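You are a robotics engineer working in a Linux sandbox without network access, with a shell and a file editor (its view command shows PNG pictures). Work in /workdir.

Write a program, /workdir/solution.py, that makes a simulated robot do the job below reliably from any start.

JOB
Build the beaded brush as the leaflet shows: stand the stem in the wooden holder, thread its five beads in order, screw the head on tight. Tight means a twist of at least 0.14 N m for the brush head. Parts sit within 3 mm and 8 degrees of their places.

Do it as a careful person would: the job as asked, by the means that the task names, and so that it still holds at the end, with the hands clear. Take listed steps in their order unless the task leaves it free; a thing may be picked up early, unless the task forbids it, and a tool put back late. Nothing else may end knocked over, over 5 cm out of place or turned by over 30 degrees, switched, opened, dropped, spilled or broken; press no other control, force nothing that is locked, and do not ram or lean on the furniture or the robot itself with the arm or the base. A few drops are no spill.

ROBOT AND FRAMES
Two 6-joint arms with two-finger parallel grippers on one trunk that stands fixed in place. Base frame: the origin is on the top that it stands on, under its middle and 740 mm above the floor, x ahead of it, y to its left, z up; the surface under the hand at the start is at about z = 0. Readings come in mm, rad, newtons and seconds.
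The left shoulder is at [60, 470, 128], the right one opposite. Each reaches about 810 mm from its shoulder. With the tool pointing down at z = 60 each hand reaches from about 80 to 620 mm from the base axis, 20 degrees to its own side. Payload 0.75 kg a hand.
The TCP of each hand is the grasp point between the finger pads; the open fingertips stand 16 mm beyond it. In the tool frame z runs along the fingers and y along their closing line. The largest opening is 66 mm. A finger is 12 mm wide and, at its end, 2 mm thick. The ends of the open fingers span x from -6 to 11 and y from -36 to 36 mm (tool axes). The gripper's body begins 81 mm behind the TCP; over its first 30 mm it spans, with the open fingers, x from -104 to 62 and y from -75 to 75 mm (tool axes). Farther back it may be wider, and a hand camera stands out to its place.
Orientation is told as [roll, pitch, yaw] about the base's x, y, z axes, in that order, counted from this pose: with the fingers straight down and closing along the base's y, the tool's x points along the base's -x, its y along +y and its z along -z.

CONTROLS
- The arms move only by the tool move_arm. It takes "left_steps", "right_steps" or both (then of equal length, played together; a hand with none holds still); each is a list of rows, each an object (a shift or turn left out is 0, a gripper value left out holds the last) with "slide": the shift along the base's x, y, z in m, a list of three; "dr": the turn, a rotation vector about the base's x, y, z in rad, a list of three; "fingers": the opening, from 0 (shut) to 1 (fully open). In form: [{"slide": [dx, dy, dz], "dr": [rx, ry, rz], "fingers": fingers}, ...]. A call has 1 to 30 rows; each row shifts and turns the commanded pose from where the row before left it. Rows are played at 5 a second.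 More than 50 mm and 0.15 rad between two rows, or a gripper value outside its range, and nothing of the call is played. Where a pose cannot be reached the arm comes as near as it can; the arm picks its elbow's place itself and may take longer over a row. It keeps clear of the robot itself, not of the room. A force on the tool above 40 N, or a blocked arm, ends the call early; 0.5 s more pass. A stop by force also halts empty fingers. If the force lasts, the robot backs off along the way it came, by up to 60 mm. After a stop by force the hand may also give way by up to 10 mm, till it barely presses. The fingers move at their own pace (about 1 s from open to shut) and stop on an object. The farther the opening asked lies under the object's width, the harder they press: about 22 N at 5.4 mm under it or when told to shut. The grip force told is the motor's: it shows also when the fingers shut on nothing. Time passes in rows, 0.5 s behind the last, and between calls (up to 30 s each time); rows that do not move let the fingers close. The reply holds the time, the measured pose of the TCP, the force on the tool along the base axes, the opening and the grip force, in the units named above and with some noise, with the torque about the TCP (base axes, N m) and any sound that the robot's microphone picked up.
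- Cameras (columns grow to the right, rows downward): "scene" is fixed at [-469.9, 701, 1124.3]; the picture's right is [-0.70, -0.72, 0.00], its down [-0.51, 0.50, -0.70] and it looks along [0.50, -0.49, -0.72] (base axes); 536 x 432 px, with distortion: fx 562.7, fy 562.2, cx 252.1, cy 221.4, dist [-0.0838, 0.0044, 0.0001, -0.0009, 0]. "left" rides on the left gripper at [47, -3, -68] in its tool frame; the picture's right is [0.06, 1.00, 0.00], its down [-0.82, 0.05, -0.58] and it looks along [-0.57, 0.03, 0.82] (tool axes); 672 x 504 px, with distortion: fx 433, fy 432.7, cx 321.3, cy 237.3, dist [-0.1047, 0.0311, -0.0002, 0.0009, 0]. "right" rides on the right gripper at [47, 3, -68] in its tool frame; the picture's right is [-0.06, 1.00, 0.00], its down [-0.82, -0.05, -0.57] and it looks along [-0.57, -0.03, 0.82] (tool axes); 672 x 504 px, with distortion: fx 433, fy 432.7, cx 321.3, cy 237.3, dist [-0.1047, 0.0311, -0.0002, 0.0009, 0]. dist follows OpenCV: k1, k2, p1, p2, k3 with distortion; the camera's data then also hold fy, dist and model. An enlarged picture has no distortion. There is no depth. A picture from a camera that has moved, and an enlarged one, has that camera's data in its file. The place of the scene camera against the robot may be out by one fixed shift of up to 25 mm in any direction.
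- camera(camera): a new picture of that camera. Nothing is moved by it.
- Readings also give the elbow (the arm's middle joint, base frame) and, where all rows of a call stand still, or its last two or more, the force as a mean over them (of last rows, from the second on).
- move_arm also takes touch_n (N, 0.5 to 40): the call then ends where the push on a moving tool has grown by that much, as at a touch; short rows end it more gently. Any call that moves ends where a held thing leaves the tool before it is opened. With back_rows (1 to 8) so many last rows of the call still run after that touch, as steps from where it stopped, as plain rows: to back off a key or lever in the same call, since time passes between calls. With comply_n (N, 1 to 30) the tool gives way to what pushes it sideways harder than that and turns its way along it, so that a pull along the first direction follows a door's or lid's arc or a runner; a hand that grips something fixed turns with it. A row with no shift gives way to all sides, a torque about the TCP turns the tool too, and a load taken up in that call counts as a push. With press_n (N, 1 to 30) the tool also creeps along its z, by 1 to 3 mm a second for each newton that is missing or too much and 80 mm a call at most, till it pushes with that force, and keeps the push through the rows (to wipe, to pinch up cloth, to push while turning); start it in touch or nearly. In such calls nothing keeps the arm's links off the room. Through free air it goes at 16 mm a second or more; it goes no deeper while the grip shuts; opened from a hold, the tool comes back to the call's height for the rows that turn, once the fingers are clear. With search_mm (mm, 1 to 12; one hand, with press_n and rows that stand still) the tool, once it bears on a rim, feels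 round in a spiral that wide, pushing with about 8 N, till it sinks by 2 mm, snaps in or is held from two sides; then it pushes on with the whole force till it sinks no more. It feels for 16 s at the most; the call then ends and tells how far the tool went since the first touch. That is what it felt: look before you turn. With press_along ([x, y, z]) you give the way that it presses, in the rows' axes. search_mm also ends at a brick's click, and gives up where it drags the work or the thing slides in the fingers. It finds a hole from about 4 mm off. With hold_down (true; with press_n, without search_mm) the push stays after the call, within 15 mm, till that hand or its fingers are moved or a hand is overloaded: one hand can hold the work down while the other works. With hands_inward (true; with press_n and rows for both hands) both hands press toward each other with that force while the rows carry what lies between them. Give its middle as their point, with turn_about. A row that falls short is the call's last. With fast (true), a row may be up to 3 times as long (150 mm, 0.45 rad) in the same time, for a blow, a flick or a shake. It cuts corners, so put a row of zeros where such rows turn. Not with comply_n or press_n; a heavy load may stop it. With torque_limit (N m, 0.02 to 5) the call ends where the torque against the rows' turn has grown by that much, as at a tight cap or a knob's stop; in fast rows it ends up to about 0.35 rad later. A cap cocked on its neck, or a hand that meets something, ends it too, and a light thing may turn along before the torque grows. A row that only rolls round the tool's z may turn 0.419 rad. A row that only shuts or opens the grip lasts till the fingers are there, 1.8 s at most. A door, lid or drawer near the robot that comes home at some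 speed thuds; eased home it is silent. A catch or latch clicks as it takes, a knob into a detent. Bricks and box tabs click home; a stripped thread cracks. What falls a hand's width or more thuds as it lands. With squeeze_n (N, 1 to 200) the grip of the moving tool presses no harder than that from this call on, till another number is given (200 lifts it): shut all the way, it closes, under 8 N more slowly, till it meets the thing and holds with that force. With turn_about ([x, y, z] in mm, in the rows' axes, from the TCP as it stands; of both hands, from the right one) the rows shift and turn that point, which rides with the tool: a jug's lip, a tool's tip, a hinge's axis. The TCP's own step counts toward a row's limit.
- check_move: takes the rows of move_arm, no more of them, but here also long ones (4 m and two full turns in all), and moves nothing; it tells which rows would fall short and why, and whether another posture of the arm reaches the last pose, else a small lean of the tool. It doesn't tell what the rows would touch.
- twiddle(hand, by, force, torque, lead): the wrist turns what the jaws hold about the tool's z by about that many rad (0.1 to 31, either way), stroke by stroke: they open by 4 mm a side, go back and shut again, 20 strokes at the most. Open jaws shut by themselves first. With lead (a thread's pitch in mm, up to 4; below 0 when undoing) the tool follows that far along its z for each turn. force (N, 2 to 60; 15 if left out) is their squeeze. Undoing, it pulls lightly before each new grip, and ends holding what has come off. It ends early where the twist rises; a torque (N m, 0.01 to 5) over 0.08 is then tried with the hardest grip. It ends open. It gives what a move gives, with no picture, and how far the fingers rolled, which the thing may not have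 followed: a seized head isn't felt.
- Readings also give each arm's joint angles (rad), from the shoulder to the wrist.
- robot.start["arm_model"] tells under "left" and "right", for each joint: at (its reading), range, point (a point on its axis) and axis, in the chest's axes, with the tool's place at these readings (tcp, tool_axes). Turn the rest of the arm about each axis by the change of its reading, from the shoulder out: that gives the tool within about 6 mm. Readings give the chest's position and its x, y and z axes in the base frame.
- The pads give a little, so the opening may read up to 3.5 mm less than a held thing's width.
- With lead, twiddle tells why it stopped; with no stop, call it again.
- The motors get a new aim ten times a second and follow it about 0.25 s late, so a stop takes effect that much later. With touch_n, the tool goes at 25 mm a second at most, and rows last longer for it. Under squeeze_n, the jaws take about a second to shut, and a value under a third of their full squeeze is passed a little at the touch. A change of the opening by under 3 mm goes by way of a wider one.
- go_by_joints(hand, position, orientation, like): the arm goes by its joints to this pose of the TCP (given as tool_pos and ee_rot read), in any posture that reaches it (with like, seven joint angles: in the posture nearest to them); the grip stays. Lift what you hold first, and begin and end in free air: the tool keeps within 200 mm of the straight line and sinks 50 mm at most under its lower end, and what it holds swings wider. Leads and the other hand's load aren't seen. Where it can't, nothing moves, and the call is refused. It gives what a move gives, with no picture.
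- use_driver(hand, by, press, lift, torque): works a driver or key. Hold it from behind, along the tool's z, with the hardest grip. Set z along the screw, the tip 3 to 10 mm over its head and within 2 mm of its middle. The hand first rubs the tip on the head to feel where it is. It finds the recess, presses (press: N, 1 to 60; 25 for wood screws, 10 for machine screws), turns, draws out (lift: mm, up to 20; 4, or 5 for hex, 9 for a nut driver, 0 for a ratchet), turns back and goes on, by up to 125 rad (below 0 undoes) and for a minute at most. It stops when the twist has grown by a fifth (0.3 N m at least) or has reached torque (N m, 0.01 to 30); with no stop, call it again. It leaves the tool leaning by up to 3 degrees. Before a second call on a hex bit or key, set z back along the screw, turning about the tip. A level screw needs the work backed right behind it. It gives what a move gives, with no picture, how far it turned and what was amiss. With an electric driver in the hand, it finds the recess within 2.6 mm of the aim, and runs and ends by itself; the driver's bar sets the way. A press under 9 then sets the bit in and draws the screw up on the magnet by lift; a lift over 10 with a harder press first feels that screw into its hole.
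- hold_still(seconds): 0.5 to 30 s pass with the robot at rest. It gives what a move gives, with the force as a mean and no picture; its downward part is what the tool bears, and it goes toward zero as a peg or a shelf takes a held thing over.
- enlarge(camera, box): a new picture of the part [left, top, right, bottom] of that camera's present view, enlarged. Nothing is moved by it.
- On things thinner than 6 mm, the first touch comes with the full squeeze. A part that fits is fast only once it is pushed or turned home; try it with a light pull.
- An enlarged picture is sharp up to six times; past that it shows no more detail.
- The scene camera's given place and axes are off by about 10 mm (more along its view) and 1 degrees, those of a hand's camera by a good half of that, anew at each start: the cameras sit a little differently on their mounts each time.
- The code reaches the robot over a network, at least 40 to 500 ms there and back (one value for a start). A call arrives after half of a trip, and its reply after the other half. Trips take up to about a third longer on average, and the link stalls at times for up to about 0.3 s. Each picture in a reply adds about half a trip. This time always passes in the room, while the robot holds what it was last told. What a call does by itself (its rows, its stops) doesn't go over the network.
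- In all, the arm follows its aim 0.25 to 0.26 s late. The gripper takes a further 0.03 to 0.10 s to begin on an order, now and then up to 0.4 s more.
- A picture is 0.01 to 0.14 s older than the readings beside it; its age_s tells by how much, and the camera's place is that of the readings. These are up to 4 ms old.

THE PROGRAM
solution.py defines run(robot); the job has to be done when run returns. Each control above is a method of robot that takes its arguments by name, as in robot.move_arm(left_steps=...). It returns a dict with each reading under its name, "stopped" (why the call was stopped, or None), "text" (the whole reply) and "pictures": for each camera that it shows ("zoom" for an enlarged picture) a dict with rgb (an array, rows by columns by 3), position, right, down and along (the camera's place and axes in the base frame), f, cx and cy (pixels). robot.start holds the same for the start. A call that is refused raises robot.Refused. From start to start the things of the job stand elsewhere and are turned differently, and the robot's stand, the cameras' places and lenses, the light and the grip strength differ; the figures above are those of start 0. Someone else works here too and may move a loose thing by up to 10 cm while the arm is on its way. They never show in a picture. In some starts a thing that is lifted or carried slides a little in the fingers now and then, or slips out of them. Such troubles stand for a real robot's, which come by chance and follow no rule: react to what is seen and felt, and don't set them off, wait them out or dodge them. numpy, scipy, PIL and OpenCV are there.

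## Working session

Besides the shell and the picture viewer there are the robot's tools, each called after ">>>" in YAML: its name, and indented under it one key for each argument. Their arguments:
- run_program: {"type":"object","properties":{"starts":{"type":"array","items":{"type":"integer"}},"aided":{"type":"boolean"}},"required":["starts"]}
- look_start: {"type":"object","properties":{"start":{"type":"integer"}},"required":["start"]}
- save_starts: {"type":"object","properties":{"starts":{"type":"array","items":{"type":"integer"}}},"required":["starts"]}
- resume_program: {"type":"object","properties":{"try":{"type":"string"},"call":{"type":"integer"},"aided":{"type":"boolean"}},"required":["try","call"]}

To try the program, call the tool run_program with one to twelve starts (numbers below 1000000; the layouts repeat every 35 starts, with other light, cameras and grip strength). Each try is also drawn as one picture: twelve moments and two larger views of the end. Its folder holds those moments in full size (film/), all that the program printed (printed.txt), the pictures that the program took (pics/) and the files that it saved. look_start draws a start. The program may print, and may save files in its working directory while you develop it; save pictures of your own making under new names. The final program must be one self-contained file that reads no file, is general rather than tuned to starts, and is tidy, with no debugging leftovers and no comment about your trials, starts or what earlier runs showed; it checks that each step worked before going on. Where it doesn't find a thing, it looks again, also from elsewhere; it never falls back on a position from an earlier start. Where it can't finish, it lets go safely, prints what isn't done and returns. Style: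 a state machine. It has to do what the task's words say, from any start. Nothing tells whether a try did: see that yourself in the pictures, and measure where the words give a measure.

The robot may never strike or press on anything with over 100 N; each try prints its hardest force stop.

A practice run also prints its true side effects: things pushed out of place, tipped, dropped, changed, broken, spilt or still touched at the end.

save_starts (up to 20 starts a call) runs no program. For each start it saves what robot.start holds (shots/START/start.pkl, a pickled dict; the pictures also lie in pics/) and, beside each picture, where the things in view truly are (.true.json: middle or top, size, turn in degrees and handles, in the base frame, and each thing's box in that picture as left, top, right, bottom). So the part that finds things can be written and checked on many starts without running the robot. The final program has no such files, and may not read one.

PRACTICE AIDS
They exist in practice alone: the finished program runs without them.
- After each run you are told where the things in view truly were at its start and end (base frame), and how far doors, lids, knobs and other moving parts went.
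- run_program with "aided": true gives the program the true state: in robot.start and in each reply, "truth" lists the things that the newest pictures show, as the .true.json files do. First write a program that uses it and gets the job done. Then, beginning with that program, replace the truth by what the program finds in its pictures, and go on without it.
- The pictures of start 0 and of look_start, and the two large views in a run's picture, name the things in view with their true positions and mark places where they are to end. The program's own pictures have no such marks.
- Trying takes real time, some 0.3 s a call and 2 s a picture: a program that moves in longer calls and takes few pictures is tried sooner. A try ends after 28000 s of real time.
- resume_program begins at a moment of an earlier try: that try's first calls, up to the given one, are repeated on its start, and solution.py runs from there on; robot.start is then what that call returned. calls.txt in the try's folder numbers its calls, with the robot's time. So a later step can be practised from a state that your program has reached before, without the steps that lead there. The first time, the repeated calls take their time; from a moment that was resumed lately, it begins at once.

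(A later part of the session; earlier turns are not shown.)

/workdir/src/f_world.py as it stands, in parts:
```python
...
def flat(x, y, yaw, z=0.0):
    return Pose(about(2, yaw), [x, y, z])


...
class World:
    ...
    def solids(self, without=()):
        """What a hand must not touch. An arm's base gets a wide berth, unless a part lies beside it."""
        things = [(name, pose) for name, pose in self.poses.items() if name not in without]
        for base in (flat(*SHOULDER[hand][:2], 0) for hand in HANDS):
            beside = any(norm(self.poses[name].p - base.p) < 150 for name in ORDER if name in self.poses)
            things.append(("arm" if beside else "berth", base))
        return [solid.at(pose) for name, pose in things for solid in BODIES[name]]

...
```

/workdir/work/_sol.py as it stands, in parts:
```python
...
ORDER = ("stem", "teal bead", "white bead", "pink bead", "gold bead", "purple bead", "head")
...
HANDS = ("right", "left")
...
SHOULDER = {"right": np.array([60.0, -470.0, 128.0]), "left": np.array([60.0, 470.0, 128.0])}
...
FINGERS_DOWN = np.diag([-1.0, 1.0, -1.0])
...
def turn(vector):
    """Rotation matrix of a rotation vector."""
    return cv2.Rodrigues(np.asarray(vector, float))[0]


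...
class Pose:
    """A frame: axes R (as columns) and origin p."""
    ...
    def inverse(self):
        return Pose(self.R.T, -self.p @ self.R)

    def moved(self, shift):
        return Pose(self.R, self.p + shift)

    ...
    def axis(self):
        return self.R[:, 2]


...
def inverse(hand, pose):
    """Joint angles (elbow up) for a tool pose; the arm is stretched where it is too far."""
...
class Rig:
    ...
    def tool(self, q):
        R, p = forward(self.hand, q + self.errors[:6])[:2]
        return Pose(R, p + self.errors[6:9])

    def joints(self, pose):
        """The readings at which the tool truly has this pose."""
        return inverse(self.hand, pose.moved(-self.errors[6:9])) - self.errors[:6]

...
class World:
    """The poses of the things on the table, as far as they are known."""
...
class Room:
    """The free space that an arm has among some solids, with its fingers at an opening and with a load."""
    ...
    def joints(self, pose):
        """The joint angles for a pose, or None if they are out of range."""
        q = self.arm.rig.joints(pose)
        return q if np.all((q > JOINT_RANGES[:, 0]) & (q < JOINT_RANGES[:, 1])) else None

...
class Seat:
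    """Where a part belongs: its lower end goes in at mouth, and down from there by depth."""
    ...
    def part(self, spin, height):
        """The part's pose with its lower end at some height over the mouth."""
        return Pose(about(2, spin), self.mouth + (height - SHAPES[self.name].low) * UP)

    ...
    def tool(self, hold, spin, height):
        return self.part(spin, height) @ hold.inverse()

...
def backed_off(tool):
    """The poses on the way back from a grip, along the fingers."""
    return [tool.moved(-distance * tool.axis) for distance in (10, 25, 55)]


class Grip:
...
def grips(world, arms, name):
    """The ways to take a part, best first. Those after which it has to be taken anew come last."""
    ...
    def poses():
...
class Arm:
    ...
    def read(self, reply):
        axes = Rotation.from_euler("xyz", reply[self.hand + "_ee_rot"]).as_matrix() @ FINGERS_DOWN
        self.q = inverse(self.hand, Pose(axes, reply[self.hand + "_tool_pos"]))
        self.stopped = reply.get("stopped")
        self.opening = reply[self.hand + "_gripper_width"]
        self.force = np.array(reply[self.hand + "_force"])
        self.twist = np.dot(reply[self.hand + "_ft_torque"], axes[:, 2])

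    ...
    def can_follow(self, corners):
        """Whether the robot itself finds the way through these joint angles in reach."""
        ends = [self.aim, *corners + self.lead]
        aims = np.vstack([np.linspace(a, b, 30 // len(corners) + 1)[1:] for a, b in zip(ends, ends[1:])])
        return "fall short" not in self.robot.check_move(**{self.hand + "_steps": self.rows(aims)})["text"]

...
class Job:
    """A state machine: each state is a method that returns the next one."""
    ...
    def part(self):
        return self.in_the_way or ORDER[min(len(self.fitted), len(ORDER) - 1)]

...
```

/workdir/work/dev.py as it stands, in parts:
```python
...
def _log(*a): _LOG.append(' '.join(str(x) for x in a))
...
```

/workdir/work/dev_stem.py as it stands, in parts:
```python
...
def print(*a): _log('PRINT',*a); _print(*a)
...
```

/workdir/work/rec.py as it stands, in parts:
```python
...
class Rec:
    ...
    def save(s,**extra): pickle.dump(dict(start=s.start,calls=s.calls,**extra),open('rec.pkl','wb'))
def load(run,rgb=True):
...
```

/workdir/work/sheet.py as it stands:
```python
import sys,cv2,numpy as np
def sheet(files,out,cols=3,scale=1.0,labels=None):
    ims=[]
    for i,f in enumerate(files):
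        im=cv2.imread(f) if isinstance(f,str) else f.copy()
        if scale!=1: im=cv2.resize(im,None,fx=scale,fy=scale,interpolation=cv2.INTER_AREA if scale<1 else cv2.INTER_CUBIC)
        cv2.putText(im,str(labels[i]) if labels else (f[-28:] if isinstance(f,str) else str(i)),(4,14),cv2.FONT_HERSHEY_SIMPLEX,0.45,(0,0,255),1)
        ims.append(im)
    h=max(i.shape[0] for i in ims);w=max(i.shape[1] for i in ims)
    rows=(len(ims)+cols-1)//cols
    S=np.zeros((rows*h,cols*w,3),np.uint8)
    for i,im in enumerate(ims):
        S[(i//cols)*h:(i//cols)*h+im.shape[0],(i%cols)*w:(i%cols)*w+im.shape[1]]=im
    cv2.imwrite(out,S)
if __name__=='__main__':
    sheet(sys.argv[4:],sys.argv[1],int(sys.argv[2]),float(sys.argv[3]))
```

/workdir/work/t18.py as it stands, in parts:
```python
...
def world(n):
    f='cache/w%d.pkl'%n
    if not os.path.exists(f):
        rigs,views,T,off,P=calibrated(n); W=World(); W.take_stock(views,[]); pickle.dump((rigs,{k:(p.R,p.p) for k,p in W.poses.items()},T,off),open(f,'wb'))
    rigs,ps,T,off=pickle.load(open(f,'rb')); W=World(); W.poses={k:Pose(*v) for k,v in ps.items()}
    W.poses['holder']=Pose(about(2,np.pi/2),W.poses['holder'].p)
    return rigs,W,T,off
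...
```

```bash
cd /workdir && cat work/rec.py work/build.py; cat work/dev_drop.py | tail -40; tail -3 runs/048_start1096/calls.txt; grep -c STOP runs/048_start1096/log.txt
```

```text
"""dev only: records every call; rgb stays in the run's pics folder"""
import pickle, glob, os, cv2
class Rec:
    def __init__(s,robot):
        s._r=robot; s.start=robot.start; s.Refused=robot.Refused; s.calls=[]
    def __getattr__(s,name):
        def call(**k):
            r=getattr(s._r,name)(**k)
            d=dict(r); d['pictures']={c:{a:b for a,b in p.items() if a!='rgb'} for c,p in r.get('pictures',{}).items()}
            s.calls.append((name,k,d)); return r
        return call
    def save(s,**extra): pickle.dump(dict(start=s.start,calls=s.calls,**extra),open('rec.pkl','wb'))
def load(run,rgb=True):
    D=pickle.load(open(run+'/rec.pkl','rb'))
    files=sorted((f for f in glob.glob(run+'/pics/*.png') if not os.path.basename(f).startswith('000_')),key=lambda f:int(os.path.basename(f).split('_')[0]))
    i=0
    for name,k,r in D['calls']:
        for c,p in r['pictures'].items():
            p['file']=files[i]; i+=1
            if rgb: p['rgb']=cv2.imread(p['file'])[...,::-1].copy()
    return D
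import glob,sys
def source(upto='z'):
    return '\n\n'.join(open(f).read().strip('\n')+'\n' for f in sorted(glob.glob('/workdir/src/[a-y]_*.py')) if f.split('/')[-1][0]<=upto)
if __name__=='__main__':
    s=source()
    if len(sys.argv)>1: s+='\n\n'+open(sys.argv[1]).read()
    open('/workdir/solution.py','w').write(s)
def _l(self,goal,entry,*aa):
    tr=[]; line=self.line
    def spy(*a,**k):
        r=line(*a,**k); d=self.tool.p-goal.p; tr.append('%.0f:%.1f/%.0f'%(self.tool.p[2]-entry,norm(d[:2]),self.force[2])); return r
    self.line=spy
    try: r=_lower(self,goal,entry,*aa)
    finally: del self.line
    _log('    lower',r,' '.join(tr)); return r
Arm.lower=_l
_send=Arm.send
def _s(self,rows,**o):
    r=_send(self,rows,**o); rep=self.robot.calls[-1][2]
    if rep['stopped']: _log('    STOP',rep['stopped'][:110])
    if rep.get('sound') or 'thud' in rep['text'] or 'crack' in rep['text']: _log('    SOUND',[l for l in rep['text'].split('\n') if 'sound' in l or 'thud' in l or 'crack' in l])
    return r
Arm.send=_s
def run(robot):
    robot=Rec(robot)
    try:
        _JOB[0]=Job(robot); _JOB[0].run()
    except Exception: _log(traceback.format_exc()); _print(traceback.format_exc()[-600:])
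    finally: robot.save(cases=_CASES); open('log.txt','w').write('\n'.join(_LOG)+'\n')
# ---- fault injection (practice only): the fingers open unknown to the program ----
_PLAN={}
_send2=Arm.send
def _s2(self,rows,**o):
    j=_JOB[0]
    if j and not _PLAN:
        g=np.random.default_rng(int(abs(sum(j.robot.start['right_tool_pos'])+sum(j.robot.start['left_tool_pos'])+sum(j.robot.start['right_force']))*100))
        for n in ORDER: _PLAN[n]=int(g.choice([2,2,3,4,5,6,7] if n in('stem','head') else [3,4,5,6,7,8])) if g.random()<(1.0 if n=='head' else 0.7 if n=='stem' else 0.25) else None
        _PLAN['count']=0; _log('DROPS',_PLAN)
    if j and j.carrying and 'slide' in rows[0]:
        if _PLAN.get(j.part)==_PLAN['count']:
            _PLAN[j.part]=None; _PLAN['count']=0
            _log('PRINT INJECT drop',j.part,'at',self.tool.p)
            for f in (min(1,(self.opening+8)/66),0.): self.robot.move_arm(**{self.hand+'_steps':[{'fingers':f},{}]})
        _PLAN['count']+=1
    elif j and not j.carrying: _PLAN['count']=0
    return _send2(self,rows,**o)
Arm.send=_s2
764 1399.4 s move_arm
765 1399.9 s check_move
766 1404.9 s move_arm
0
```

```bash
cd /workdir && cp work/dev.py work/dev_resume.py && cat >> work/dev_resume.py <<'E'
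# ---- resume from a recorded run (practice only) ----
def run(robot):
    name,call=open('/workdir/work/resume.txt').read().split()
    D=_pk.load(open('/workdir/runs/%s/rec.pkl'%name,'rb')); now=robot.start
    robot=Rec(robot); robot.start=D['start']
    try:
        j=_JOB[0]=Job(robot)
        for arm in j.arms:
            h=arm.hand; R,p=FINGERS_DOWN.copy(),np.array(D['start'][h+'_tool_pos'],float)
            for n,k,r in D['calls'][:int(call)]:
                if n=='move_arm':
                    for row in k.get(h+'_steps',[]): p=p+1000*np.array(row.get('slide',[0,0,0])); R=turn(row.get('dr',[0,0,0]))@R
            arm.read(now); arm.aim=inverse(h,Pose(R,p)); _log('lead',h,1000*(arm.aim-arm.q))
        j.run()
    except Exception: _log(traceback.format_exc()); _print(traceback.format_exc()[-600:])
    finally: robot.save(cases=_CASES); open('log.txt','w').write('\n'.join(_LOG)+'\n')
E
echo "048_start1096 766" > work/resume.txt; python3 work/build.py work/dev_resume.py
```

```text
(no output)
```

>>> resume_program:
  try: "048_start1096"
  call: 766
  aided: true

```text
start 1096: the program ran to its end; ended at 2026 s after 346 calls; force stops 0; side effects: none; picture: runs/051_start1096/film.png
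truly, at the start (base frame, mm): brush stem middle [237.0, 6.0, 68.0], turned -56.0 degrees; teal bead middle [209.0, 120.0, 9.0], turned -5.0 degrees; white bead middle [200.0, 380.0, 7.0], turned 119.0 degrees; pink bead middle [250.0, 196.0, 10.0], turned -47.0 degrees; gold bead middle [366.0, -37.0, 6.0], turned 55.0 degrees; purple bead middle [247.0, 481.0, 9.0], turned 121.0 degrees; brush head middle [151.0, -20.0, 35.0], turned 63.0 degrees; parts board middle [253.0, -19.0, 12.0], turned -56.0 degrees; orange bead middle [171.0, 305.0, 19.0], turned -105.0 degrees; leaflet middle [574.0, 63.0, 133.0], turned -100.0 degrees; black bead middle [116.0, 294.0, 17.0], turned -105.0 degrees; parts board middle [134.0, 263.0, 9.0], turned -105.0 degrees
truly, at the end (base frame, mm): brush stem middle [280.0, 100.0, 72.0], turned -90.0 degrees; teal bead middle [280.0, 100.0, 55.0], turned 25.0 degrees; white bead middle [280.0, 101.0, 71.0], turned -32.0 degrees; pink bead middle [280.0, 101.0, 87.0], turned -105.0 degrees; gold bead middle [280.0, 99.0, 103.0], turned 64.0 degrees; purple bead middle [161.0, 432.0, 9.0], turned 121.0 degrees; brush head middle [151.0, -20.0, 35.0], turned 63.0 degrees; orange bead middle [171.0, 305.0, 19.0], turned -105.0 degrees; black bead middle [116.0, 294.0, 17.0], turned -105.0 degrees; parts board middle [134.0, 263.0, 9.0], turned -105.0 degrees
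stem: looking again
stem: looking again
stem: looking again
stem: looking again
stem: looking again
Not done: the stem is not fitted, the teal bead is not fitted, the white bead is not fitted, the pink bead is not fitted, the gold bead is not fitted, the purple bead is not fitted, the head is not fitted, the head is not tight.
```

```bash
cd /workdir && python3 - <<'E'
s=open('/workdir/work/dev_resume.py').read()
s=s.replace("name,call=open","name,call,done=open").replace("        j.run()\n","""        j.fitted=list(ORDER[:int(done)]); stock=World.take_stock
        def take(self,views,fitted):
            stock(self,views,fitted)
            for n in fitted:
                s=Seat(n,self.poses['holder']); self.poses[n]=s.part(s.spins[0],-s.depth)
        World.take_stock=take
        if j.fitted: Job.make_room=lambda self:self.inspect
        j.run()
""")
open('/workdir/work/dev_resume.py','w').write(s)
E
echo "048_start1096 766 5" > work/resume.txt; python3 work/build.py work/dev_resume.py; tail -n +17 work/t94.out | cut -c1-400
```

```text
16 {'fits': 44, 'easy': 16} []
17 {'fits': 31, 'easy': 29} []
18 {'easy': 21, 'fits': 39} []
19 {'fits': 36, 'easy': 24} []
20 {'easy': 22, 'fits': 38} []
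21 {'fits': 51, 'easy': 9} []
22 {'fits': 52, 'easy': 7, 'drag': 1} [('pink bead', [243.0, 22.0], 2, 484, 'drag')]
23 {'easy': 19, 'fits': 38, 'relay': 3} []
24 {'fits': 38, 'easy': 22} []
25 {'easy': 28, 'fits': 32} []
26 {'easy': 31, 'fits': 29} []
27 {'fits': 44, 'easy': 16} []
28 {'fits': 46, 'easy': 14} []
29 {'fits': 49, 'easy': 11} []
30 {'fits': 39, 'easy': 19, 'relay': 2} []
31 {'fits': 43, 'easy': 17} []
32 {'fits': 38, 'NONE': 1, 'easy': 21} [('white bead', [289.0, -112.0], 2, 424, 'NONE')]
33 {'fits': 40, 'easy': 18, 'relay': 2} []
34 {'fits': 46, 'easy': 14} []
Counter({'fits': 1454, 'easy': 637, 'relay': 7, 'drag': 1, 'NONE': 1})
```

>>> resume_program:
  try: "048_start1096"
  call: 766
  aided: true

```text
start 1096: the program ran to its end; ended at 1999 s after 343 calls; force stops 0; side effects: none; picture: runs/052_start1096/film.png
truly, at the start (base frame, mm): brush stem middle [237.0, 6.0, 68.0], turned -56.0 degrees; teal bead middle [209.0, 120.0, 9.0], turned -5.0 degrees; white bead middle [200.0, 380.0, 7.0], turned 119.0 degrees; pink bead middle [250.0, 196.0, 10.0], turned -47.0 degrees; gold bead middle [366.0, -37.0, 6.0], turned 55.0 degrees; purple bead middle [247.0, 481.0, 9.0], turned 121.0 degrees; brush head middle [151.0, -20.0, 35.0], turned 63.0 degrees; parts board middle [253.0, -19.0, 12.0], turned -56.0 degrees; orange bead middle [171.0, 305.0, 19.0], turned -105.0 degrees; leaflet middle [574.0, 63.0, 133.0], turned -100.0 degrees; black bead middle [116.0, 294.0, 17.0], turned -105.0 degrees; parts board middle [134.0, 263.0, 9.0], turned -105.0 degrees
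truly, at the end (base frame, mm): brush stem middle [280.0, 100.0, 72.0], turned -90.0 degrees; teal bead middle [281.0, 100.0, 55.0], turned 25.0 degrees; white bead middle [280.0, 100.0, 71.0], turned -26.0 degrees; pink bead middle [280.0, 100.0, 87.0], turned -120.0 degrees; gold bead middle [280.0, 100.0, 103.0], turned 107.0 degrees; purple bead middle [161.0, 432.0, 9.0], turned 121.0 degrees; brush head middle [151.0, -20.0, 35.0], turned 63.0 degrees; orange bead middle [171.0, 305.0, 19.0], turned -105.0 degrees; black bead middle [116.0, 294.0, 17.0], turned -105.0 degrees; parts board middle [134.0, 263.0, 9.0], turned -105.0 degrees
purple bead: looking again
purple bead: looking again
purple bead: looking again
purple bead: looking again
purple bead: looking again
Not done: the purple bead is not fitted, the head is not fitted, the head is not tight.
```

```bash
cd /workdir && cut -c1-200 runs/052_start1096/log.txt | head -60
```

```text
lead right [ 10.2 -11.7  35.8  -7.9 -32.6   6.4]
lead left [  6.2 -13.4  -9.9  -3.9   2.8   8.1]
BEGIN [purple bead right] call 0 t 0
CALIBRATE [purple bead left] call 4 t 0
    take_stock #0 missing ['stem', 'pink bead', 'teal bead', 'gold bead', 'white bead', 'leaflet']
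FIND_HOLDER [purple bead left] call 38 t 5
    recognise #1 holder NONE
SEARCH [purple bead left] call 48 t 7
PRINT purple bead: looking again
    take_stock #2 missing ['leaflet']
FIND_HOLDER [purple bead right] call 95 t 11
    recognise #3 holder NONE
SEARCH [purple bead left] call 107 t 12
PRINT purple bead: looking again
    take_stock #4 missing ['orange bead', 'leaflet']
FIND_HOLDER [purple bead right] call 151 t 16
    recognise #5 holder NONE
SEARCH [purple bead left] call 163 t 17
PRINT purple bead: looking again
    take_stock #6 missing ['leaflet']
FIND_HOLDER [purple bead right] call 212 t 21
    recognise #7 holder NONE
SEARCH [purple bead left] call 224 t 22
PRINT purple bead: looking again
    take_stock #8 missing ['leaflet']
FIND_HOLDER [purple bead right] call 261 t 25
    recognise #9 holder NONE
SEARCH [purple bead left] call 273 t 26
PRINT purple bead: looking again
    take_stock #10 missing ['leaflet']
FIND_HOLDER [purple bead right] call 326 t 31
    recognise #11 holder NONE
SEARCH [purple bead left] call 338 t 32
FINISH [purple bead left] call 338 t 32
PRINT Not done: the purple bead is not fitted, the head is not fitted, the head is not tight.
```

View /workdir/runs/052_start1096/film.png

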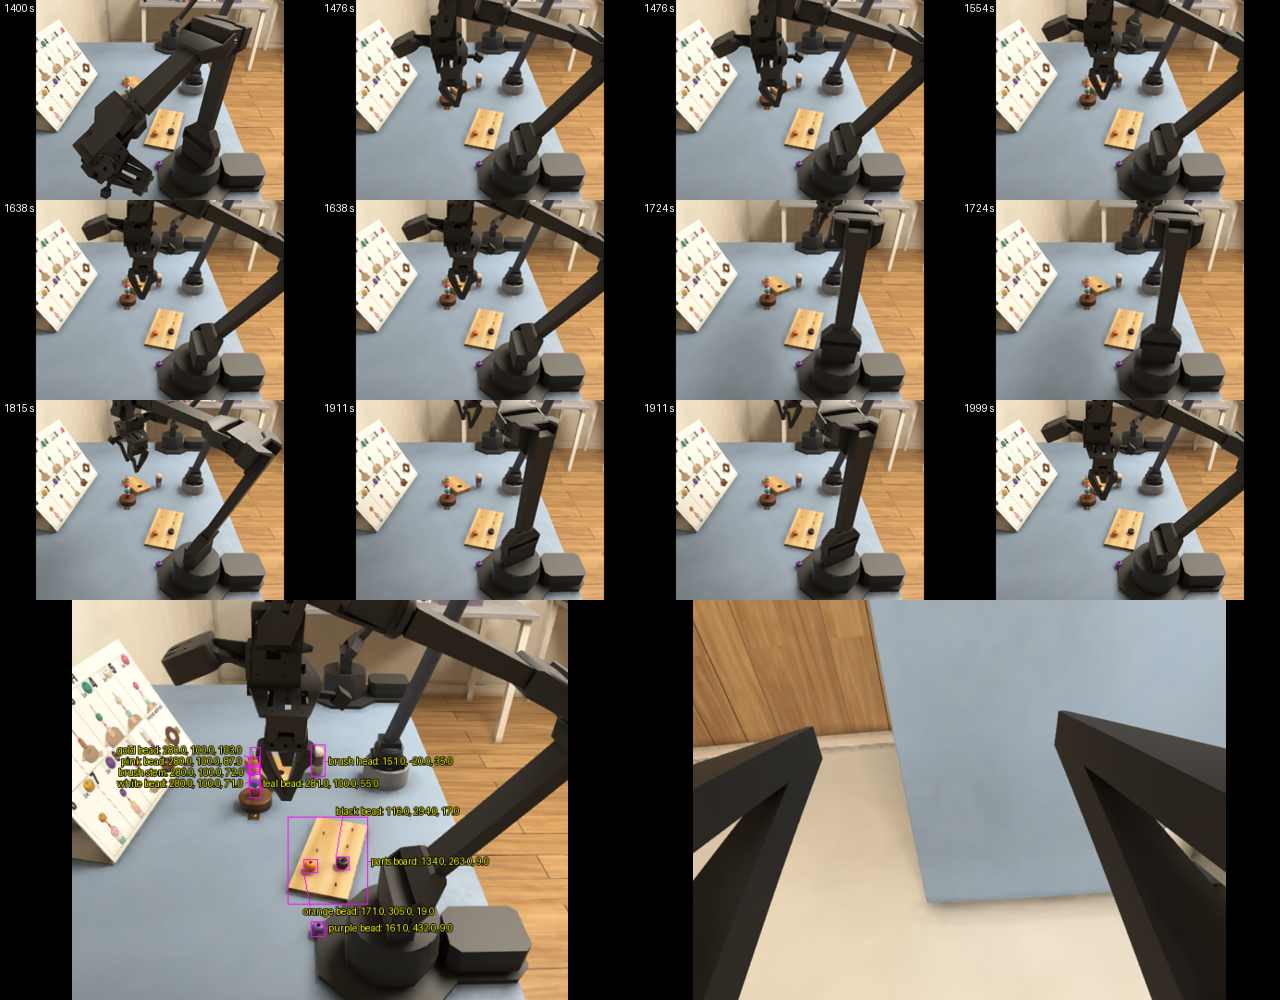

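```bash
cd /workdir && python3 - <<'E'
s=open('/workdir/work/dev_resume.py').read()
a=s.index("        j.fitted=list(ORDER"); b=s.index("        j.run()\n",a)
s=s[:a]+"""        j.fitted=list(ORDER[:int(done)]); c=[c for c in D['cases'] if c['call']<=int(call)][-1]
        for arm in j.arms: arm.rig.errors,arm.rig.fingertips,arm.rig.gains=c['rigs'][arm.hand]
        j.world.poses={k:Pose(v[1],v[2]) for k,v in c['world'][1].items()}
        j.calibrated=True; j.seat=Seat(j.part,j.world.poses['holder']); j.begin=j.inspect
"""+s[b:]
open('/workdir/work/dev_resume.py','w').write(s)
E
python3 work/build.py work/dev_resume.py
```

```text
(no output)
```

>>> resume_program:
  try: "048_start1096"
  call: 766
  aided: true

```text
start 1096: the program ran to its end; ended at 1923 s after 285 calls; force stops 0; side effects: none; picture: runs/053_start1096/film.png
truly, at the start (base frame, mm): brush stem middle [237.0, 6.0, 68.0], turned -56.0 degrees; teal bead middle [209.0, 120.0, 9.0], turned -5.0 degrees; white bead middle [200.0, 380.0, 7.0], turned 119.0 degrees; pink bead middle [250.0, 196.0, 10.0], turned -47.0 degrees; gold bead middle [366.0, -37.0, 6.0], turned 55.0 degrees; purple bead middle [247.0, 481.0, 9.0], turned 121.0 degrees; brush head middle [151.0, -20.0, 35.0], turned 63.0 degrees; parts board middle [253.0, -19.0, 12.0], turned -56.0 degrees; orange bead middle [171.0, 305.0, 19.0], turned -105.0 degrees; leaflet middle [574.0, 63.0, 133.0], turned -100.0 degrees; black bead middle [116.0, 294.0, 17.0], turned -105.0 degrees; parts board middle [134.0, 263.0, 9.0], turned -105.0 degrees
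truly, at the end (base frame, mm): brush stem middle [280.0, 100.0, 72.0], turned -92.0 degrees; teal bead middle [280.0, 99.0, 55.0], turned 22.0 degrees; white bead middle [280.0, 100.0, 70.0], turned -37.0 degrees; pink bead middle [280.0, 100.0, 87.0], turned -110.0 degrees; gold bead middle [280.0, 100.0, 103.0], turned 72.0 degrees; purple bead middle [280.0, 100.0, 118.0], turned -93.0 degrees; brush head middle [280.0, 100.0, 161.0], turned 63.0 degrees; orange bead middle [171.0, 305.0, 19.0], turned -105.0 degrees; black bead middle [116.0, 294.0, 17.0], turned -105.0 degrees; parts board middle [134.0, 263.0, 9.0], turned -105.0 degrees
purple bead: the arm was stopped
purple bead: the arm was stopped
The brush is built.
```

```bash
cd /workdir && cut -c1-200 runs/053_start1096/log.txt | head -70
```

```text
lead right [ 10.2 -11.7  35.8  -7.9 -32.6   6.4]
lead left [  6.2 -13.4  -9.9  -3.9   2.8   8.1]
INSPECT [purple bead right] call 0 t 0
    recognise #0 purple bead [158.8 429.9   6.5] tilt 2 yaw -145 edges 0.64
    truth [161.0, 432.0, 9.0] tilt 0 yaw 121.0 open 66.1 twist 0.07
PLAN [purple bead left] call 16 t 2
    grips #1 35 left slant 0.80 open 39
APPROACH [purple bead left] call 25 t 3
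    sharpen #2 purple bead d[-0.5  1.4 -1. ] tilt 3 edges 0.72
    truth [161.0, 432.0, 9.0] tilt 0 yaw 121.0 open 38.8 twist -0.02
PRINT purple bead: the arm was stopped
RECOVER [purple bead left] call 31 t 3
INSPECT [purple bead left] call 33 t 3
    recognise #3 purple bead [159.4 430.    6.4] tilt 2 yaw -143 edges 0.65
    truth [161.0, 432.0, 9.0] tilt 0 yaw 121.0 open 66.1 twist 0.03
PLAN [purple bead left] call 48 t 4
    grips #4 36 left slant 0.80 open 39
APPROACH [purple bead left] call 72 t 5
    sharpen #5 purple bead d[-0.2  1.1 -0.2] tilt 178 edges 0.71
    truth [161.0, 432.0, 9.0] tilt 0 yaw 121.0 open 38.8 twist 0.00
GRASP [purple bead left] call 84 t 5
PRINT purple bead: the arm was stopped
RECOVER [purple bead left] call 86 t 5
CARRY [purple bead left] call 87 t 5
    find_load #6 d[0.4 0.1 0.1] turn [0.6 0.3 0.9] share 0.72
SET_DOWN [purple bead left] call 88 t 5
    grips #7 168 left slant 0.40 open 39
    lower False 37:0.7/1 34:0.8/5 29:0.8/4 24:1.1/4 17:1.0/4 13:0.5/5 9:0.6/4 6:0.7/4 6:1.3/7 6:1.4/9 6:1.4/8 6:0.8/8 6:0.7/9 6:0.6/12
    truth [161.0, 432.0, 9.0] tilt 0 yaw 121.0 open 39.5 twist -0.01
INSPECT [purple bead left] call 108 t 8
    recognise #8 purple bead [371.4  31.7  12.1] tilt 0 yaw 173 edges 0.58
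    truth [369.0, 31.0, 9.0] tilt 0 yaw -153.0 open 66.1 twist -0.01
PLAN [purple bead left] call 119 t 9
    grips #9 162 left slant 0.40 open 39
APPROACH [purple bead left] call 123 t 11
    sharpen #10 purple bead d[ 0.3 -0.   4.1] tilt 0 edges 0.69
    truth [369.0, 31.0, 9.0] tilt 0 yaw -153.0 open 38.8 twist -0.01
GRASP [purple bead left] call 132 t 11
CARRY [purple bead left] call 135 t 11
    find_load #11 d[ 0.5  0.1 -0.5] turn [-0.2 -0.6  0.5] share 0.63
    find_load #12 d[-0.1 -0.   0.1] turn [ 0.6  0.3 -0.2] share 0.63
ALIGN [purple bead left] call 140 t 11
    find_tip #13 d[-1.8  2.9  0.9]
INSERT [purple bead left] call 144 t 11
    find_load #14 d[ 0.   0.  -0.1] turn [-0.3 -0.2  0.4] share 0.61
    lower True 16:1.3/6 10:0.7/5 6:0.3/5 5:0.2/5 2:0.6/4 -0:0.9/3 -1:0.2/6 -3:0.2/6 -5:0.9/5 -7:1.4/4 -10:0.3/5 -16:0.9/6 -19:1.0/5 -22:0.5/4 -23:0.6/4 -24:0.5/-0
    find_load #15 d[-0.  -0.   0.2] turn [ 0.8  0.4 -0.1] share 0.67
    truth [280.0, 101.0, 118.0] tilt 2 yaw -87.0 open 19.2 twist -0.04
RELEASE [purple bead left] call 163 t 12
    sharpen #16 purple bead d[-0.2 -0.1  0.1] tilt 0 edges 0.69
    truth [280.0, 100.0, 118.0] tilt 0 yaw -87.0 open 39.2 twist -0.04
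INSPECT [head left] call 168 t 12
    recognise #17 head [154.1 -22.1  36.8] tilt 0 yaw -118 edges 0.45
    truth [151.0, -20.0, 35.0] tilt 0 yaw 63.0 open 65.5 twist -0.01
PLAN [head right] call 180 t 13
    grips #18 823 left slant 0.40 open 45
APPROACH [head left] call 187 t 17
    sharpen #19 head d[-0.8  1.2  1.5] tilt 1 edges 0.52
    truth [151.0, -20.0, 35.0] tilt 0 yaw 63.0 open 45.1 twist 0.06
GRASP [head left] call 198 t 18
CARRY [head left] call 201 t 18
    find_load #20 d[-0.1  0.1 -0.8] turn [ 0.3 -0.1  0.1] share 0.48
    find_load #21 d[1.4 0.  3.7] turn [ 0.4  0.5 -0.5] share 0.48
ALIGN [head left] call 205 t 18
    find_tip #22 d[-0.5  0.7  1. ]
INSERT [head left] call 209 t 18
    find_load #23 d[ 0.  -0.  -0.1] turn [-0.2 -0.2 -0.3] share 0.50
    lower True 17:1.1/4 12:0.6/4 7:0.3/5 4:0.4/5 3:0.2/5 1:0.5/5 -2:0.5/5 -3:0.5/3 -5:0.8/6 -6:0.7/8
    find_load #24 d[-0.1 -0.  -0. ] turn [-0.2 -0.7 -0.2] share 0.51
    truth [281.0, 100.0, 163.0] tilt 0 yaw 109.0 open 28.3 twist -0.02
```

```bash
cd /workdir/work && cat > t95.py <<'E'
from S import *
D=load('/workdir/runs/053_start1096',False)
for i in list(range(18,33))+list(range(48,72))+list(range(76,92)):
    n,k,r=D['calls'][i]
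    t=[l for l in r['text'].split('\n') if any(w in l for w in('reach','short','clear','robot','posture'))]
    print(i,n,len(k.get('left_steps',[])),r.get('left_tool_pos'),r.get('left_force'),r.get('stopped'),[x[:230] for x in t][:2] if n!='check_move' or 'fall short' in r['text'] else '')
E
python3 t95.py
```

```text
18 check_move 30 None None None ["left hand would fall short: row 22, 23, 24, 25, 26, 27, 28, 29, 30 (row 22: the arm would meet the robot's body; short by 4.0 mm and 0.0 rad; no clear posture reaches the last pose from here)"]
19 check_move 30 None None None ["left hand would fall short: row 13, 14, 15, 16, 17, 18, 19, 20, 21, 22, 23, 24, 25, 26, 27, 28, 29, 30 (row 13: the arm would meet the robot's body; short by 3.0 mm and 0.07 rad; no clear posture reaches the last pose from here)"]
20 check_move 30 None None None ["left hand would fall short: row 25, 26, 27, 28, 29, 30 (row 25: the arm would meet the robot's body; short by 3.0 mm and 0.0 rad; no clear posture reaches the last pose from here)"]
21 check_move 30 None None None 
22 move_arm 2 [223.1, 376.7, 88.5] [2.5, -2.3, -5.6] None []
23 check_move 30 None None None 
24 move_arm 22 [191.0, 428.0, 67.5] [-0.2, -0.2, 2.2] None []
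25 move_arm 3 [188.8, 427.6, 66.9] [-7.0, 3.5, -1.8] None []
26 enlarge 0 None None None []
27 move_arm 4 [180.7, 430.7, 41.4] [2.2, -1.6, 5.1] None []
28 enlarge 0 None None None []
29 move_arm 5 [180.3, 430.9, 41.1] [0.8, -1.4, 3.9] None ["left hand out of reach, approached as far as the arm can: row 1 (row 1: the arm would meet the robot's body; short by 4.0 mm and 0.0 rad)"]
30 move_arm 6 [180.2, 431.0, 41.0] [0.7, -0.5, 3.3] None ["left hand out of reach, approached as far as the arm can: row 1 (row 1: the arm would meet the robot's body; short by 8.0 mm and 0.017 rad)"]
31 move_arm 2 [179.9, 431.0, 40.7] [-1.7, -0.1, 4.2] None []
32 move_arm 6 [189.4, 428.7, 66.8] [0.2, -0.5, -8.8] None []
48 check_move 30 None None None ["left hand would fall short: row 16, 17, 18, 19, 20, 21, 22, 23, 24, 25, 26, 27, 28, 29, 30 (row 16: the arm would meet the robot's body; short by 3.0 mm and 0.0 rad; no clear posture reaches the last pose from here)"]
49 check_move 30 None None None ["left hand would fall short: row 6, 7, 8, 9, 10, 11, 12, 13, 14, 15, 16, 17, 18, 19, 20, 21, 22, 23, 24, 25, 26, 27, 28, 29, 30 (row 6: the arm would meet the robot's body; short by 1.0 mm and 0.192 rad; no clear posture reaches th"]
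50 check_move 30 None None None ["left hand would fall short: row 7, 8, 9, 10, 11, 12, 13, 14, 15, 16, 17, 18, 19, 20, 21, 22, 23, 24, 25, 26, 27, 28, 29, 30 (row 7: the arm would meet the robot's body; short by 4.0 mm and 0.175 rad; no clear posture reaches the l"]
51 check_move 30 None None None ["left hand would fall short: row 6, 7, 8, 9, 10, 11, 12, 13, 14, 15, 16, 17, 18, 19, 20, 21, 22, 23, 24, 25, 26, 27, 28, 29, 30 (row 6: the arm would meet the robot's body; short by 2.0 mm and 0.07 rad; no clear posture reaches the"]
52 check_move 30 None None None ["left hand would fall short: row 6, 7, 8, 9, 10, 11, 12, 13, 14, 15, 17, 18, 19, 20, 21, 22, 23, 24, 25, 26, 27, 28, 29, 30 (row 6: the arm would meet the robot's body; short by 5.0 mm and 0.14 rad; no clear posture reaches the las"]
53 check_move 30 None None None ["left hand would fall short: row 8, 17, 18, 19, 20, 21, 22, 23, 24, 25, 26, 27, 28, 29, 30 (row 8: the arm would meet the robot's body; short by 3.0 mm and 0.052 rad; no clear posture reaches the last pose from here)"]
54 check_move 30 None None None ["left hand would fall short: row 5, 6, 7, 8, 9, 10, 11, 12, 13, 14, 15, 16, 17, 18, 19, 20, 21, 22, 23, 24, 25, 26, 27, 28, 29, 30 (row 5: the arm would meet the robot's body; short by 2.0 mm and 0.192 rad; no clear posture reaches"]
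55 check_move 30 None None None ["left hand would fall short: row 6, 7, 8, 9, 10, 11, 12, 13, 14, 15, 16, 17, 18, 19, 20, 21, 22, 23, 24, 25, 26, 27, 28, 29, 30 (row 6: the arm would meet the robot's body; short by 1.0 mm and 0.209 rad; no clear posture reaches th"]
56 check_move 30 None None None ["left hand would fall short: row 6, 7, 8, 9, 10, 11, 12, 13, 14, 15, 16, 17, 18, 19, 20, 21, 22, 23, 24, 25, 26, 27, 28, 29, 30 (row 6: the arm would meet the robot's body; short by 4.0 mm and 0.14 rad; no clear posture reaches the"]
57 check_move 30 None None None ["left hand would fall short: row 6, 7, 8, 9, 10, 11, 12, 13, 14, 15, 16, 17, 18, 19, 20, 21, 22, 23, 24, 25, 26, 27, 28, 29, 30 (row 6: the arm would meet the robot's body; short by 5.0 mm and 0.192 rad; no clear posture reaches th"]
58 check_move 30 None None None ["left hand would fall short: row 5, 6, 7, 8, 9, 10, 11, 12, 13, 14, 15, 16, 17, 18, 19, 20, 21, 22, 23, 24, 25, 26, 27, 28, 29, 30 (row 5: the arm would meet the robot's body; short by 3.0 mm and 0.209 rad; no clear posture reaches"]
59 check_move 30 None None None ["left hand would fall short: row 5, 6, 7, 8, 9, 10, 11, 12, 13, 14, 15, 26, 27, 28, 29, 30 (row 5: the arm would meet the robot's body; short by 3.0 mm and 0.052 rad; no clear posture reaches the last pose from here)"]
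60 check_move 30 None None None ["left hand would fall short: row 5, 6, 7, 8, 9, 10, 11, 12, 13, 14, 15, 17, 18, 19, 20, 21, 22, 23, 24, 25, 26, 27, 28, 29, 30 (row 5: the arm would meet the robot's body; short by 2.0 mm and 0.052 rad; no clear posture reaches the"]
61 check_move 30 None None None ["left hand would fall short: row 3, 4, 5, 6, 7, 8, 9, 10, 11, 12, 13, 14, 15, 16, 17, 18, 19, 20, 21, 22, 23, 24, 25, 26, 27, 28, 29, 30 (row 3: the arm would meet the robot's body; short by 1.0 mm and 0.07 rad; no clear posture re"]
62 check_move 30 None None None ["left hand would fall short: row 4, 5, 6, 7, 8, 9, 10, 11, 12, 13, 14, 15, 16, 17, 18, 19, 20, 21, 22, 23, 24, 25, 26, 27, 28, 29, 30 (row 4: the arm would meet the robot's body; short by 1.0 mm and 0.07 rad; no clear posture reach"]
63 check_move 30 None None None ["left hand would fall short: row 5, 6, 7, 8, 9, 10, 11, 12, 13, 14, 15, 25, 26, 27, 28, 29, 30 (row 5: the arm would meet the robot's body; short by 3.0 mm and 0.07 rad; no clear posture reaches the last pose from here)"]
64 check_move 30 None None None ["left hand would fall short: row 3, 4, 5, 6, 7, 8, 9, 10, 11, 12, 13, 14, 15, 16, 17, 18, 19, 20, 21, 22, 23, 24, 25, 26, 27, 28, 29, 30 (row 3: the arm would meet the robot's body; short by 7.0 mm and 0.244 rad; no clear posture r"]
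65 check_move 30 None None None ["left hand would fall short: row 29, 30 (row 29: the arm would meet the robot's body; short by 5.0 mm and 0.0 rad; no clear posture reaches the last pose from here; it does with the tool turned by [-0.017, 0.262, 0.0] rad about the"]
66 check_move 30 None None None ["left hand would fall short: row 8, 9, 10, 11, 12, 13, 14, 15, 16, 17, 18, 19, 20, 21, 22, 23, 24, 25, 26, 27, 28, 29, 30 (row 8: the arm would meet the robot's body; short by 1.0 mm and 0.244 rad; no clear posture reaches the last"]
67 check_move 30 None None None ["left hand would fall short: row 6, 7, 8, 9, 10, 11, 12, 13, 14, 15, 16, 17, 18, 19, 20, 21, 22, 23, 24, 25, 26, 27, 28, 29, 30 (row 6: the arm would meet the robot's body; short by 2.0 mm and 0.227 rad; no clear posture reaches th"]
68 check_move 30 None None None 
69 move_arm 2 [213.8, 450.4, 41.5] [-3.5, -0.3, 1.4] None []
70 check_move 30 None None None 
71 move_arm 23 [206.7, 412.8, 52.1] [-6.9, 4.6, 0.3] None []
76 move_arm 4 [181.5, 427.4, 22.6] [2.5, -0.8, 5.0] None []
77 move_arm 3 [177.0, 429.4, 18.4] [1.7, -1.5, 5.5] None []
78 move_arm 3 [174.8, 430.8, 15.5] [2.2, -0.1, 5.7] None []
79 move_arm 3 [174.3, 430.4, 14.4] [2.5, 1.0, 6.2] None []
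80 move_arm 3 [174.0, 430.5, 14.3] [1.6, 0.6, 5.4] None ["left hand out of reach, approached as far as the arm can: row 1 (row 1: the arm would meet the robot's body; short by 3.0 mm and 0.017 rad)"]
81 move_arm 3 [173.5, 430.6, 14.3] [2.0, 0.1, 5.1] None ["left hand out of reach, approached as far as the arm can: row 1 (row 1: the arm would meet the robot's body; short by 7.0 mm and 0.017 rad)"]
82 move_arm 3 [173.3, 430.7, 14.2] [2.4, 0.5, 4.8] None ["left hand out of reach, approached as far as the arm can: row 1 (row 1: the arm would meet the robot's body; short by 6.0 mm and 0.017 rad)"]
83 move_arm 3 [173.1, 430.8, 14.1] [1.1, 0.3, 4.5] None ["left hand out of reach, approached as far as the arm can: row 1 (row 1: the arm would meet the robot's body; short by 6.0 mm and 0.0 rad)"]
84 move_arm 2 [173.0, 431.0, 14.1] [0.5, 0.8, 6.6] None []
85 move_arm 6 [172.9, 431.0, 14.4] [2.2, -0.5, -5.4] None ["left hand out of reach, approached as far as the arm can: row 1 (row 1: the arm would meet the robot's body; short by 3.0 mm and 0.0 rad)"]
86 move_arm 2 [172.8, 431.0, 14.5] [1.8, -1.5, -4.4] None []
87 enlarge 0 None None None []
88 check_move 30 None None None 
89 move_arm 4 [200.7, 415.8, 46.1] [0.0, 1.3, -7.6] None []
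90 move_arm 16 [388.1, 75.3, 70.7] [-10.2, 8.9, 1.1] None []
91 move_arm 4 [371.8, 39.0, 45.8] [3.5, -0.1, 4.3] None []
```

```bash
cd /workdir/work && cat > t96.py <<'E'
from t18 import *
R=pickle.load(open('cache/mc.pkl','rb')); B=[r for r in R if 'bead' in r[1]]
sd=np.array([r[4] for r in B]); print(len(B),[(k,int((sd<k).sum())) for k in (100,110,120,130,140,150,170,200)])
print([(r[0],r[1][:4],round(r[4])) for r in B if r[4]<150])
tr=np.array([norm(r[2][:2]) for r in B]); print('trunk',[(k,int((tr<k).sum())) for k in (60,70,80,90,100,120)])
print('x',[(k,int(sum(r[2][0]<k for r in B))) for k in (-100,-70,-50,-20,0)], 'far',[(k,int((sd>k).sum())) for k in (560,600,620,650)])
near=[]
for n in range(35):
    rigs,W,T,off=world(n)
    near.append(min(norm((W.poses[k].p-SHOULDER[h])[:2]) for k in ORDER for h in HANDS))
print('nominal',np.sort(near)[:6].round())
E
export OMP_NUM_THREADS=1 OPENBLAS_NUM_THREADS=1; python3 t96.py
```

```text
1750 [(100, 2), (110, 4), (120, 8), (130, 11), (140, 13), (150, 17), (170, 28), (200, 77)]
[(7, 'teal', 127), (7, 'teal', 146), (8, 'pink', 145), (11, 'whit', 88), (11, 'whit', 116), (11, 'whit', 110), (11, 'purp', 107), (16, 'pink', 148), (18, 'gold', 140), (18, 'gold', 117), (18, 'gold', 90), (22, 'whit', 102), (24, 'purp', 128), (24, 'purp', 112), (33, 'pink', 143), (33, 'pink', 138), (33, 'pink', 121)]
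trunk [(60, 1), (70, 20), (80, 45), (90, 79), (100, 111), (120, 178)]
x [(-100, 0), (-70, 6), (-50, 13), (-20, 30), (0, 67)] far [(560, 38), (600, 8), (620, 4), (650, 0)]
nominal [160. 161. 165. 171. 177. 179.]
```

```bash
cd /workdir && sed -i 's/base.p) < 150 for name/base.p) < 135 for name/' src/f_world.py && python3 - <<'E'
s=open('/workdir/work/dev_resume.py').read()
s=s.replace("        j.run()\n","""        W=j.world; name='purple bead'
        for r in (64,74,84,95):
            for ang in (0,35,70,100,125):
                W.poses[name]=flat(r*np.cos(np.radians(ang)),-r*np.sin(np.radians(ang)),0,9)
                G=grips(W,j.arms,name); res=None; checks=0
                for short,(i,g) in product((0,4),list(enumerate(G[:30]+G[30::3][:40]))):
                    route=Room(g.arm,W.solids(),g.opening).route(backed_off(g.tool)[-1])
                    if route:
                        checks+=1
                        if g.arm.can_follow([*route,g.arm.rig.joints(g.tool.moved(-short*g.tool.axis))]): res=(short,i,g.arm.hand,g.fits,round(float(np.arctan2(-g.hold.axis[0],-g.hold.axis[2])),2)); break
                _print(r,ang,len(G),checks,res)
""")
open('/workdir/work/dev_probe.py','w').write(s)
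E
python3 work/build.py work/dev_probe.py; grep -n '"trunk"' src/c_shape.py
```

```text
188:    "trunk": Shape([(50, -20, "dark"), (50, 20, "dark")]),
206:BODIES["trunk"] += [column(37, 20, 85), Solid(rings([(26, 20), (32, 500)], 8) - [[[0, 0, 0]], [[100, 0, 0]]])]
```

>>> resume_program:
  try: "048_start1096"
  call: 766
  aided: true

```text
start 1096: the program ran to its end; ended at 1445 s after 26 calls; force stops 0; side effects: none; picture: runs/054_start1096/film.png
truly, at the start (base frame, mm): brush stem middle [237.0, 6.0, 68.0], turned -56.0 degrees; teal bead middle [209.0, 120.0, 9.0], turned -5.0 degrees; white bead middle [200.0, 380.0, 7.0], turned 119.0 degrees; pink bead middle [250.0, 196.0, 10.0], turned -47.0 degrees; gold bead middle [366.0, -37.0, 6.0], turned 55.0 degrees; purple bead middle [247.0, 481.0, 9.0], turned 121.0 degrees; brush head middle [151.0, -20.0, 35.0], turned 63.0 degrees; parts board middle [253.0, -19.0, 12.0], turned -56.0 degrees; orange bead middle [171.0, 305.0, 19.0], turned -105.0 degrees; leaflet middle [574.0, 63.0, 133.0], turned -100.0 degrees; black bead middle [116.0, 294.0, 17.0], turned -105.0 degrees; parts board middle [134.0, 263.0, 9.0], turned -105.0 degrees
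truly, at the end (base frame, mm): brush stem middle [280.0, 100.0, 72.0], turned -90.0 degrees; teal bead middle [280.0, 100.0, 55.0], turned 25.0 degrees; white bead middle [280.0, 101.0, 71.0], turned -32.0 degrees; pink bead middle [280.0, 101.0, 87.0], turned -105.0 degrees; purple bead middle [161.0, 432.0, 9.0], turned 121.0 degrees; brush head middle [151.0, -20.0, 35.0], turned 63.0 degrees; orange bead middle [171.0, 305.0, 19.0], turned -105.0 degrees; black bead middle [116.0, 294.0, 17.0], turned -105.0 degrees; parts board middle [134.0, 263.0, 9.0], turned -105.0 degrees
64 0 4 3 (0, 2, 'left', np.True_, -0.6)
64 35 8 1 (0, 0, 'right', np.True_, 0.6)
64 70 8 1 (0, 0, 'right', np.True_, 0.6)
64 100 6 1 (0, 0, 'right', np.True_, 0.8)
64 125 10 1 (0, 0, 'right', np.True_, 0.8)
74 0 28 1 (0, 0, 'left', np.True_, -0.4)
74 35 37 1 (0, 0, 'right', np.True_, 0.6)
74 70 36 1 (0, 0, 'right', np.True_, 0.6)
74 100 35 1 (0, 0, 'right', np.True_, 0.8)
74 125 33 1 (0, 0, 'right', np.True_, 0.8)
84 0 42 5 (0, 4, 'left', np.True_, -0.4)
84 35 60 1 (0, 0, 'left', np.True_, 0.4)
84 70 77 1 (0, 0, 'right', np.True_, 0.6)
84 100 64 1 (0, 0, 'right', np.True_, 0.6)
84 125 61 1 (0, 0, 'right', np.True_, 0.8)
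95 0 31 1 (0, 0, 'left', np.True_, -0.0)
95 35 76 1 (0, 0, 'right', np.True_, 0.4)
95 70 98 1 (0, 0, 'right', np.True_, 0.4)
95 100 80 1 (0, 0, 'right', np.True_, 0.4)
95 125 84 1 (0, 0, 'right', np.True_, 0.6)
```

```bash
cd /workdir && python3 work/build.py && cp solution.py work/solution_v2.py && md5sum solution.py && wc -l solution.py && awk 'length>120{print FILENAME": "FNR}' solution.py; python3 -m pyflakes solution.py 2>&1 | head; python3 -c "import solution"; grep -n -i -E "truth|open\(|pickle|debug|start [0-9]|todo" solution.py; diff work/solution_v1_30tries.py solution.py
```

```text
abbb9e3498490e2434bbe39564f2c15a  solution.py
2113 solution.py
python3.13: No module named pyflakes
367c367,368
< BODIES["arm"] = [column(98, 0, 130), column(65, 0, 170)]
---
> BODIES["arm"] = [column(68, 0, 80), column(60, 80, 170), box((-200, -60), (-65, 65), (0, 65))]
> BODIES["berth"] = [column(98, 0, 130), column(65, 0, 170)]
967c968
<     """Measure the pose of a thing anew, which is known to within reach; None if it is not there."""
---
>     """Measure the pose of a thing anew, which is known to within about reach; None if it is not there."""
969,971c970,975
<     rough = best_by_edges(views, shape, pose, cube(reach, 1), 0.7, blockers=blockers)[0]
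<     blockers = [solid.at(Pose(np.eye(3), rough.p - pose.p)) for solid in blockers]
<     pose = refine(views, shape, rough, [2, 2, 2, tilt, tilt, 0.08], blockers=blockers)[0]
---
>     for _ in range(2):
>         shift = best_by_edges(views, shape, pose, cube(reach, 1), 0.7, blockers=blockers)[0].p - pose.p
>         pose, blockers = pose.moved(shift), [solid.at(Pose(np.eye(3), shift)) for solid in blockers]
>         if abs(shift).max() < reach - 1.5:
>             break
>     pose = refine(views, shape, pose, [2, 2, 2, tilt, tilt, 0.08], blockers=blockers)[0]
1018,1019c1022,1025
<             fits.append((tip, (scores.min() + scores.mean()) / 2 - 0.05 * miss - 0.008 * norm(tip - place)))
<     return best_of(fits)[0][0]
---
>             doubt = 0.05 * miss + 0.08 * norm(tip - place) / max(reach, 10)
>             fits.append((tip, (scores.min() + scores.mean()) / 2 - doubt))
>     tip = best_of(fits)[0][0]
>     return tip if tip is None or norm(tip - place) < 8 else find_tip(views, tip, 3)
1031a1038
>         """What a hand must not touch. An arm's base gets a wide berth, unless a part lies beside it."""
1033c1040,1042
<         things += [("arm", flat(*SHOULDER[hand][:2], 0)) for hand in HANDS]
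---
>         for base in (flat(*SHOULDER[hand][:2], 0) for hand in HANDS):
>             beside = any(norm(self.poses[name].p - base.p) < 135 for name in ORDER if name in self.poses)
>             things.append(("arm" if beside else "berth", base))
1641a1651
>         self.tried_arm = None   # the arm that has last failed to fit the present part
1766,1768c1776,1782
<         """The exact pose of a thing that lies about where it is expected, seen from some poses; or None."""
<         views = self.views_from(poses, expected.p, 55 + 3 * SHAPES[name].high)
<         return sharpen(name, views, expected, self.world.blockers([name]), 9)
---
>         """The exact pose of a thing that lies about where it is expected, seen from some poses; or None.
> 
>         The two arms may disagree about a place, so the search goes wider once it has failed before.
>         """
>         views, blockers = self.views_from(poses, expected.p, 55 + 3 * SHAPES[name].high), self.world.blockers([name])
>         pose = sharpen(name, views, expected, blockers, 9)
>         return pose if pose or self.again("measure", 1) else sharpen(name, views, expected, blockers, 17)
1868,1869c1882,1886
<         options = sorted(grips(self.world, self.arms, self.part), key=lambda grip: sum(
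<             norm(turn_vector(grip.tool.R @ tried.tool.R.T)) < 0.4 for tried in self.tried_grips))
---
>         def rank(grip):
>             tried = sum(norm(turn_vector(grip.tool.R @ other.tool.R.T)) < 0.4 for other in self.tried_grips)
>             return tried, not (grip.fits and self.tried_arm not in (None, grip.arm))
> 
>         options = sorted(grips(self.world, self.arms, self.part), key=rank)
1957,1958c1974,1976
<             tip = None if self.offsets.pop(arm.hand, None) is None else find_tip(views, seat.mouth, 5)
<             tip = find_tip(views, seat.mouth, 10) if tip is None else tip
---
>             reaches = (10, 18) if self.offsets.pop(arm.hand, None) is None else (5, 10, 18)
>             tips = (find_tip(views, seat.mouth, reach) for reach in reaches)
>             tip = next((tip for tip in tips if tip is not None), None)
2002c2020
<         self.seat, self.tried_spots = Seat(self.part, holder), []
---
>         self.seat, self.tried_spots, self.tried_arm = Seat(self.part, holder), [], None
2011a2030
>         self.tried_arm = self.arm if self.grip.fits else self.tried_arm
```

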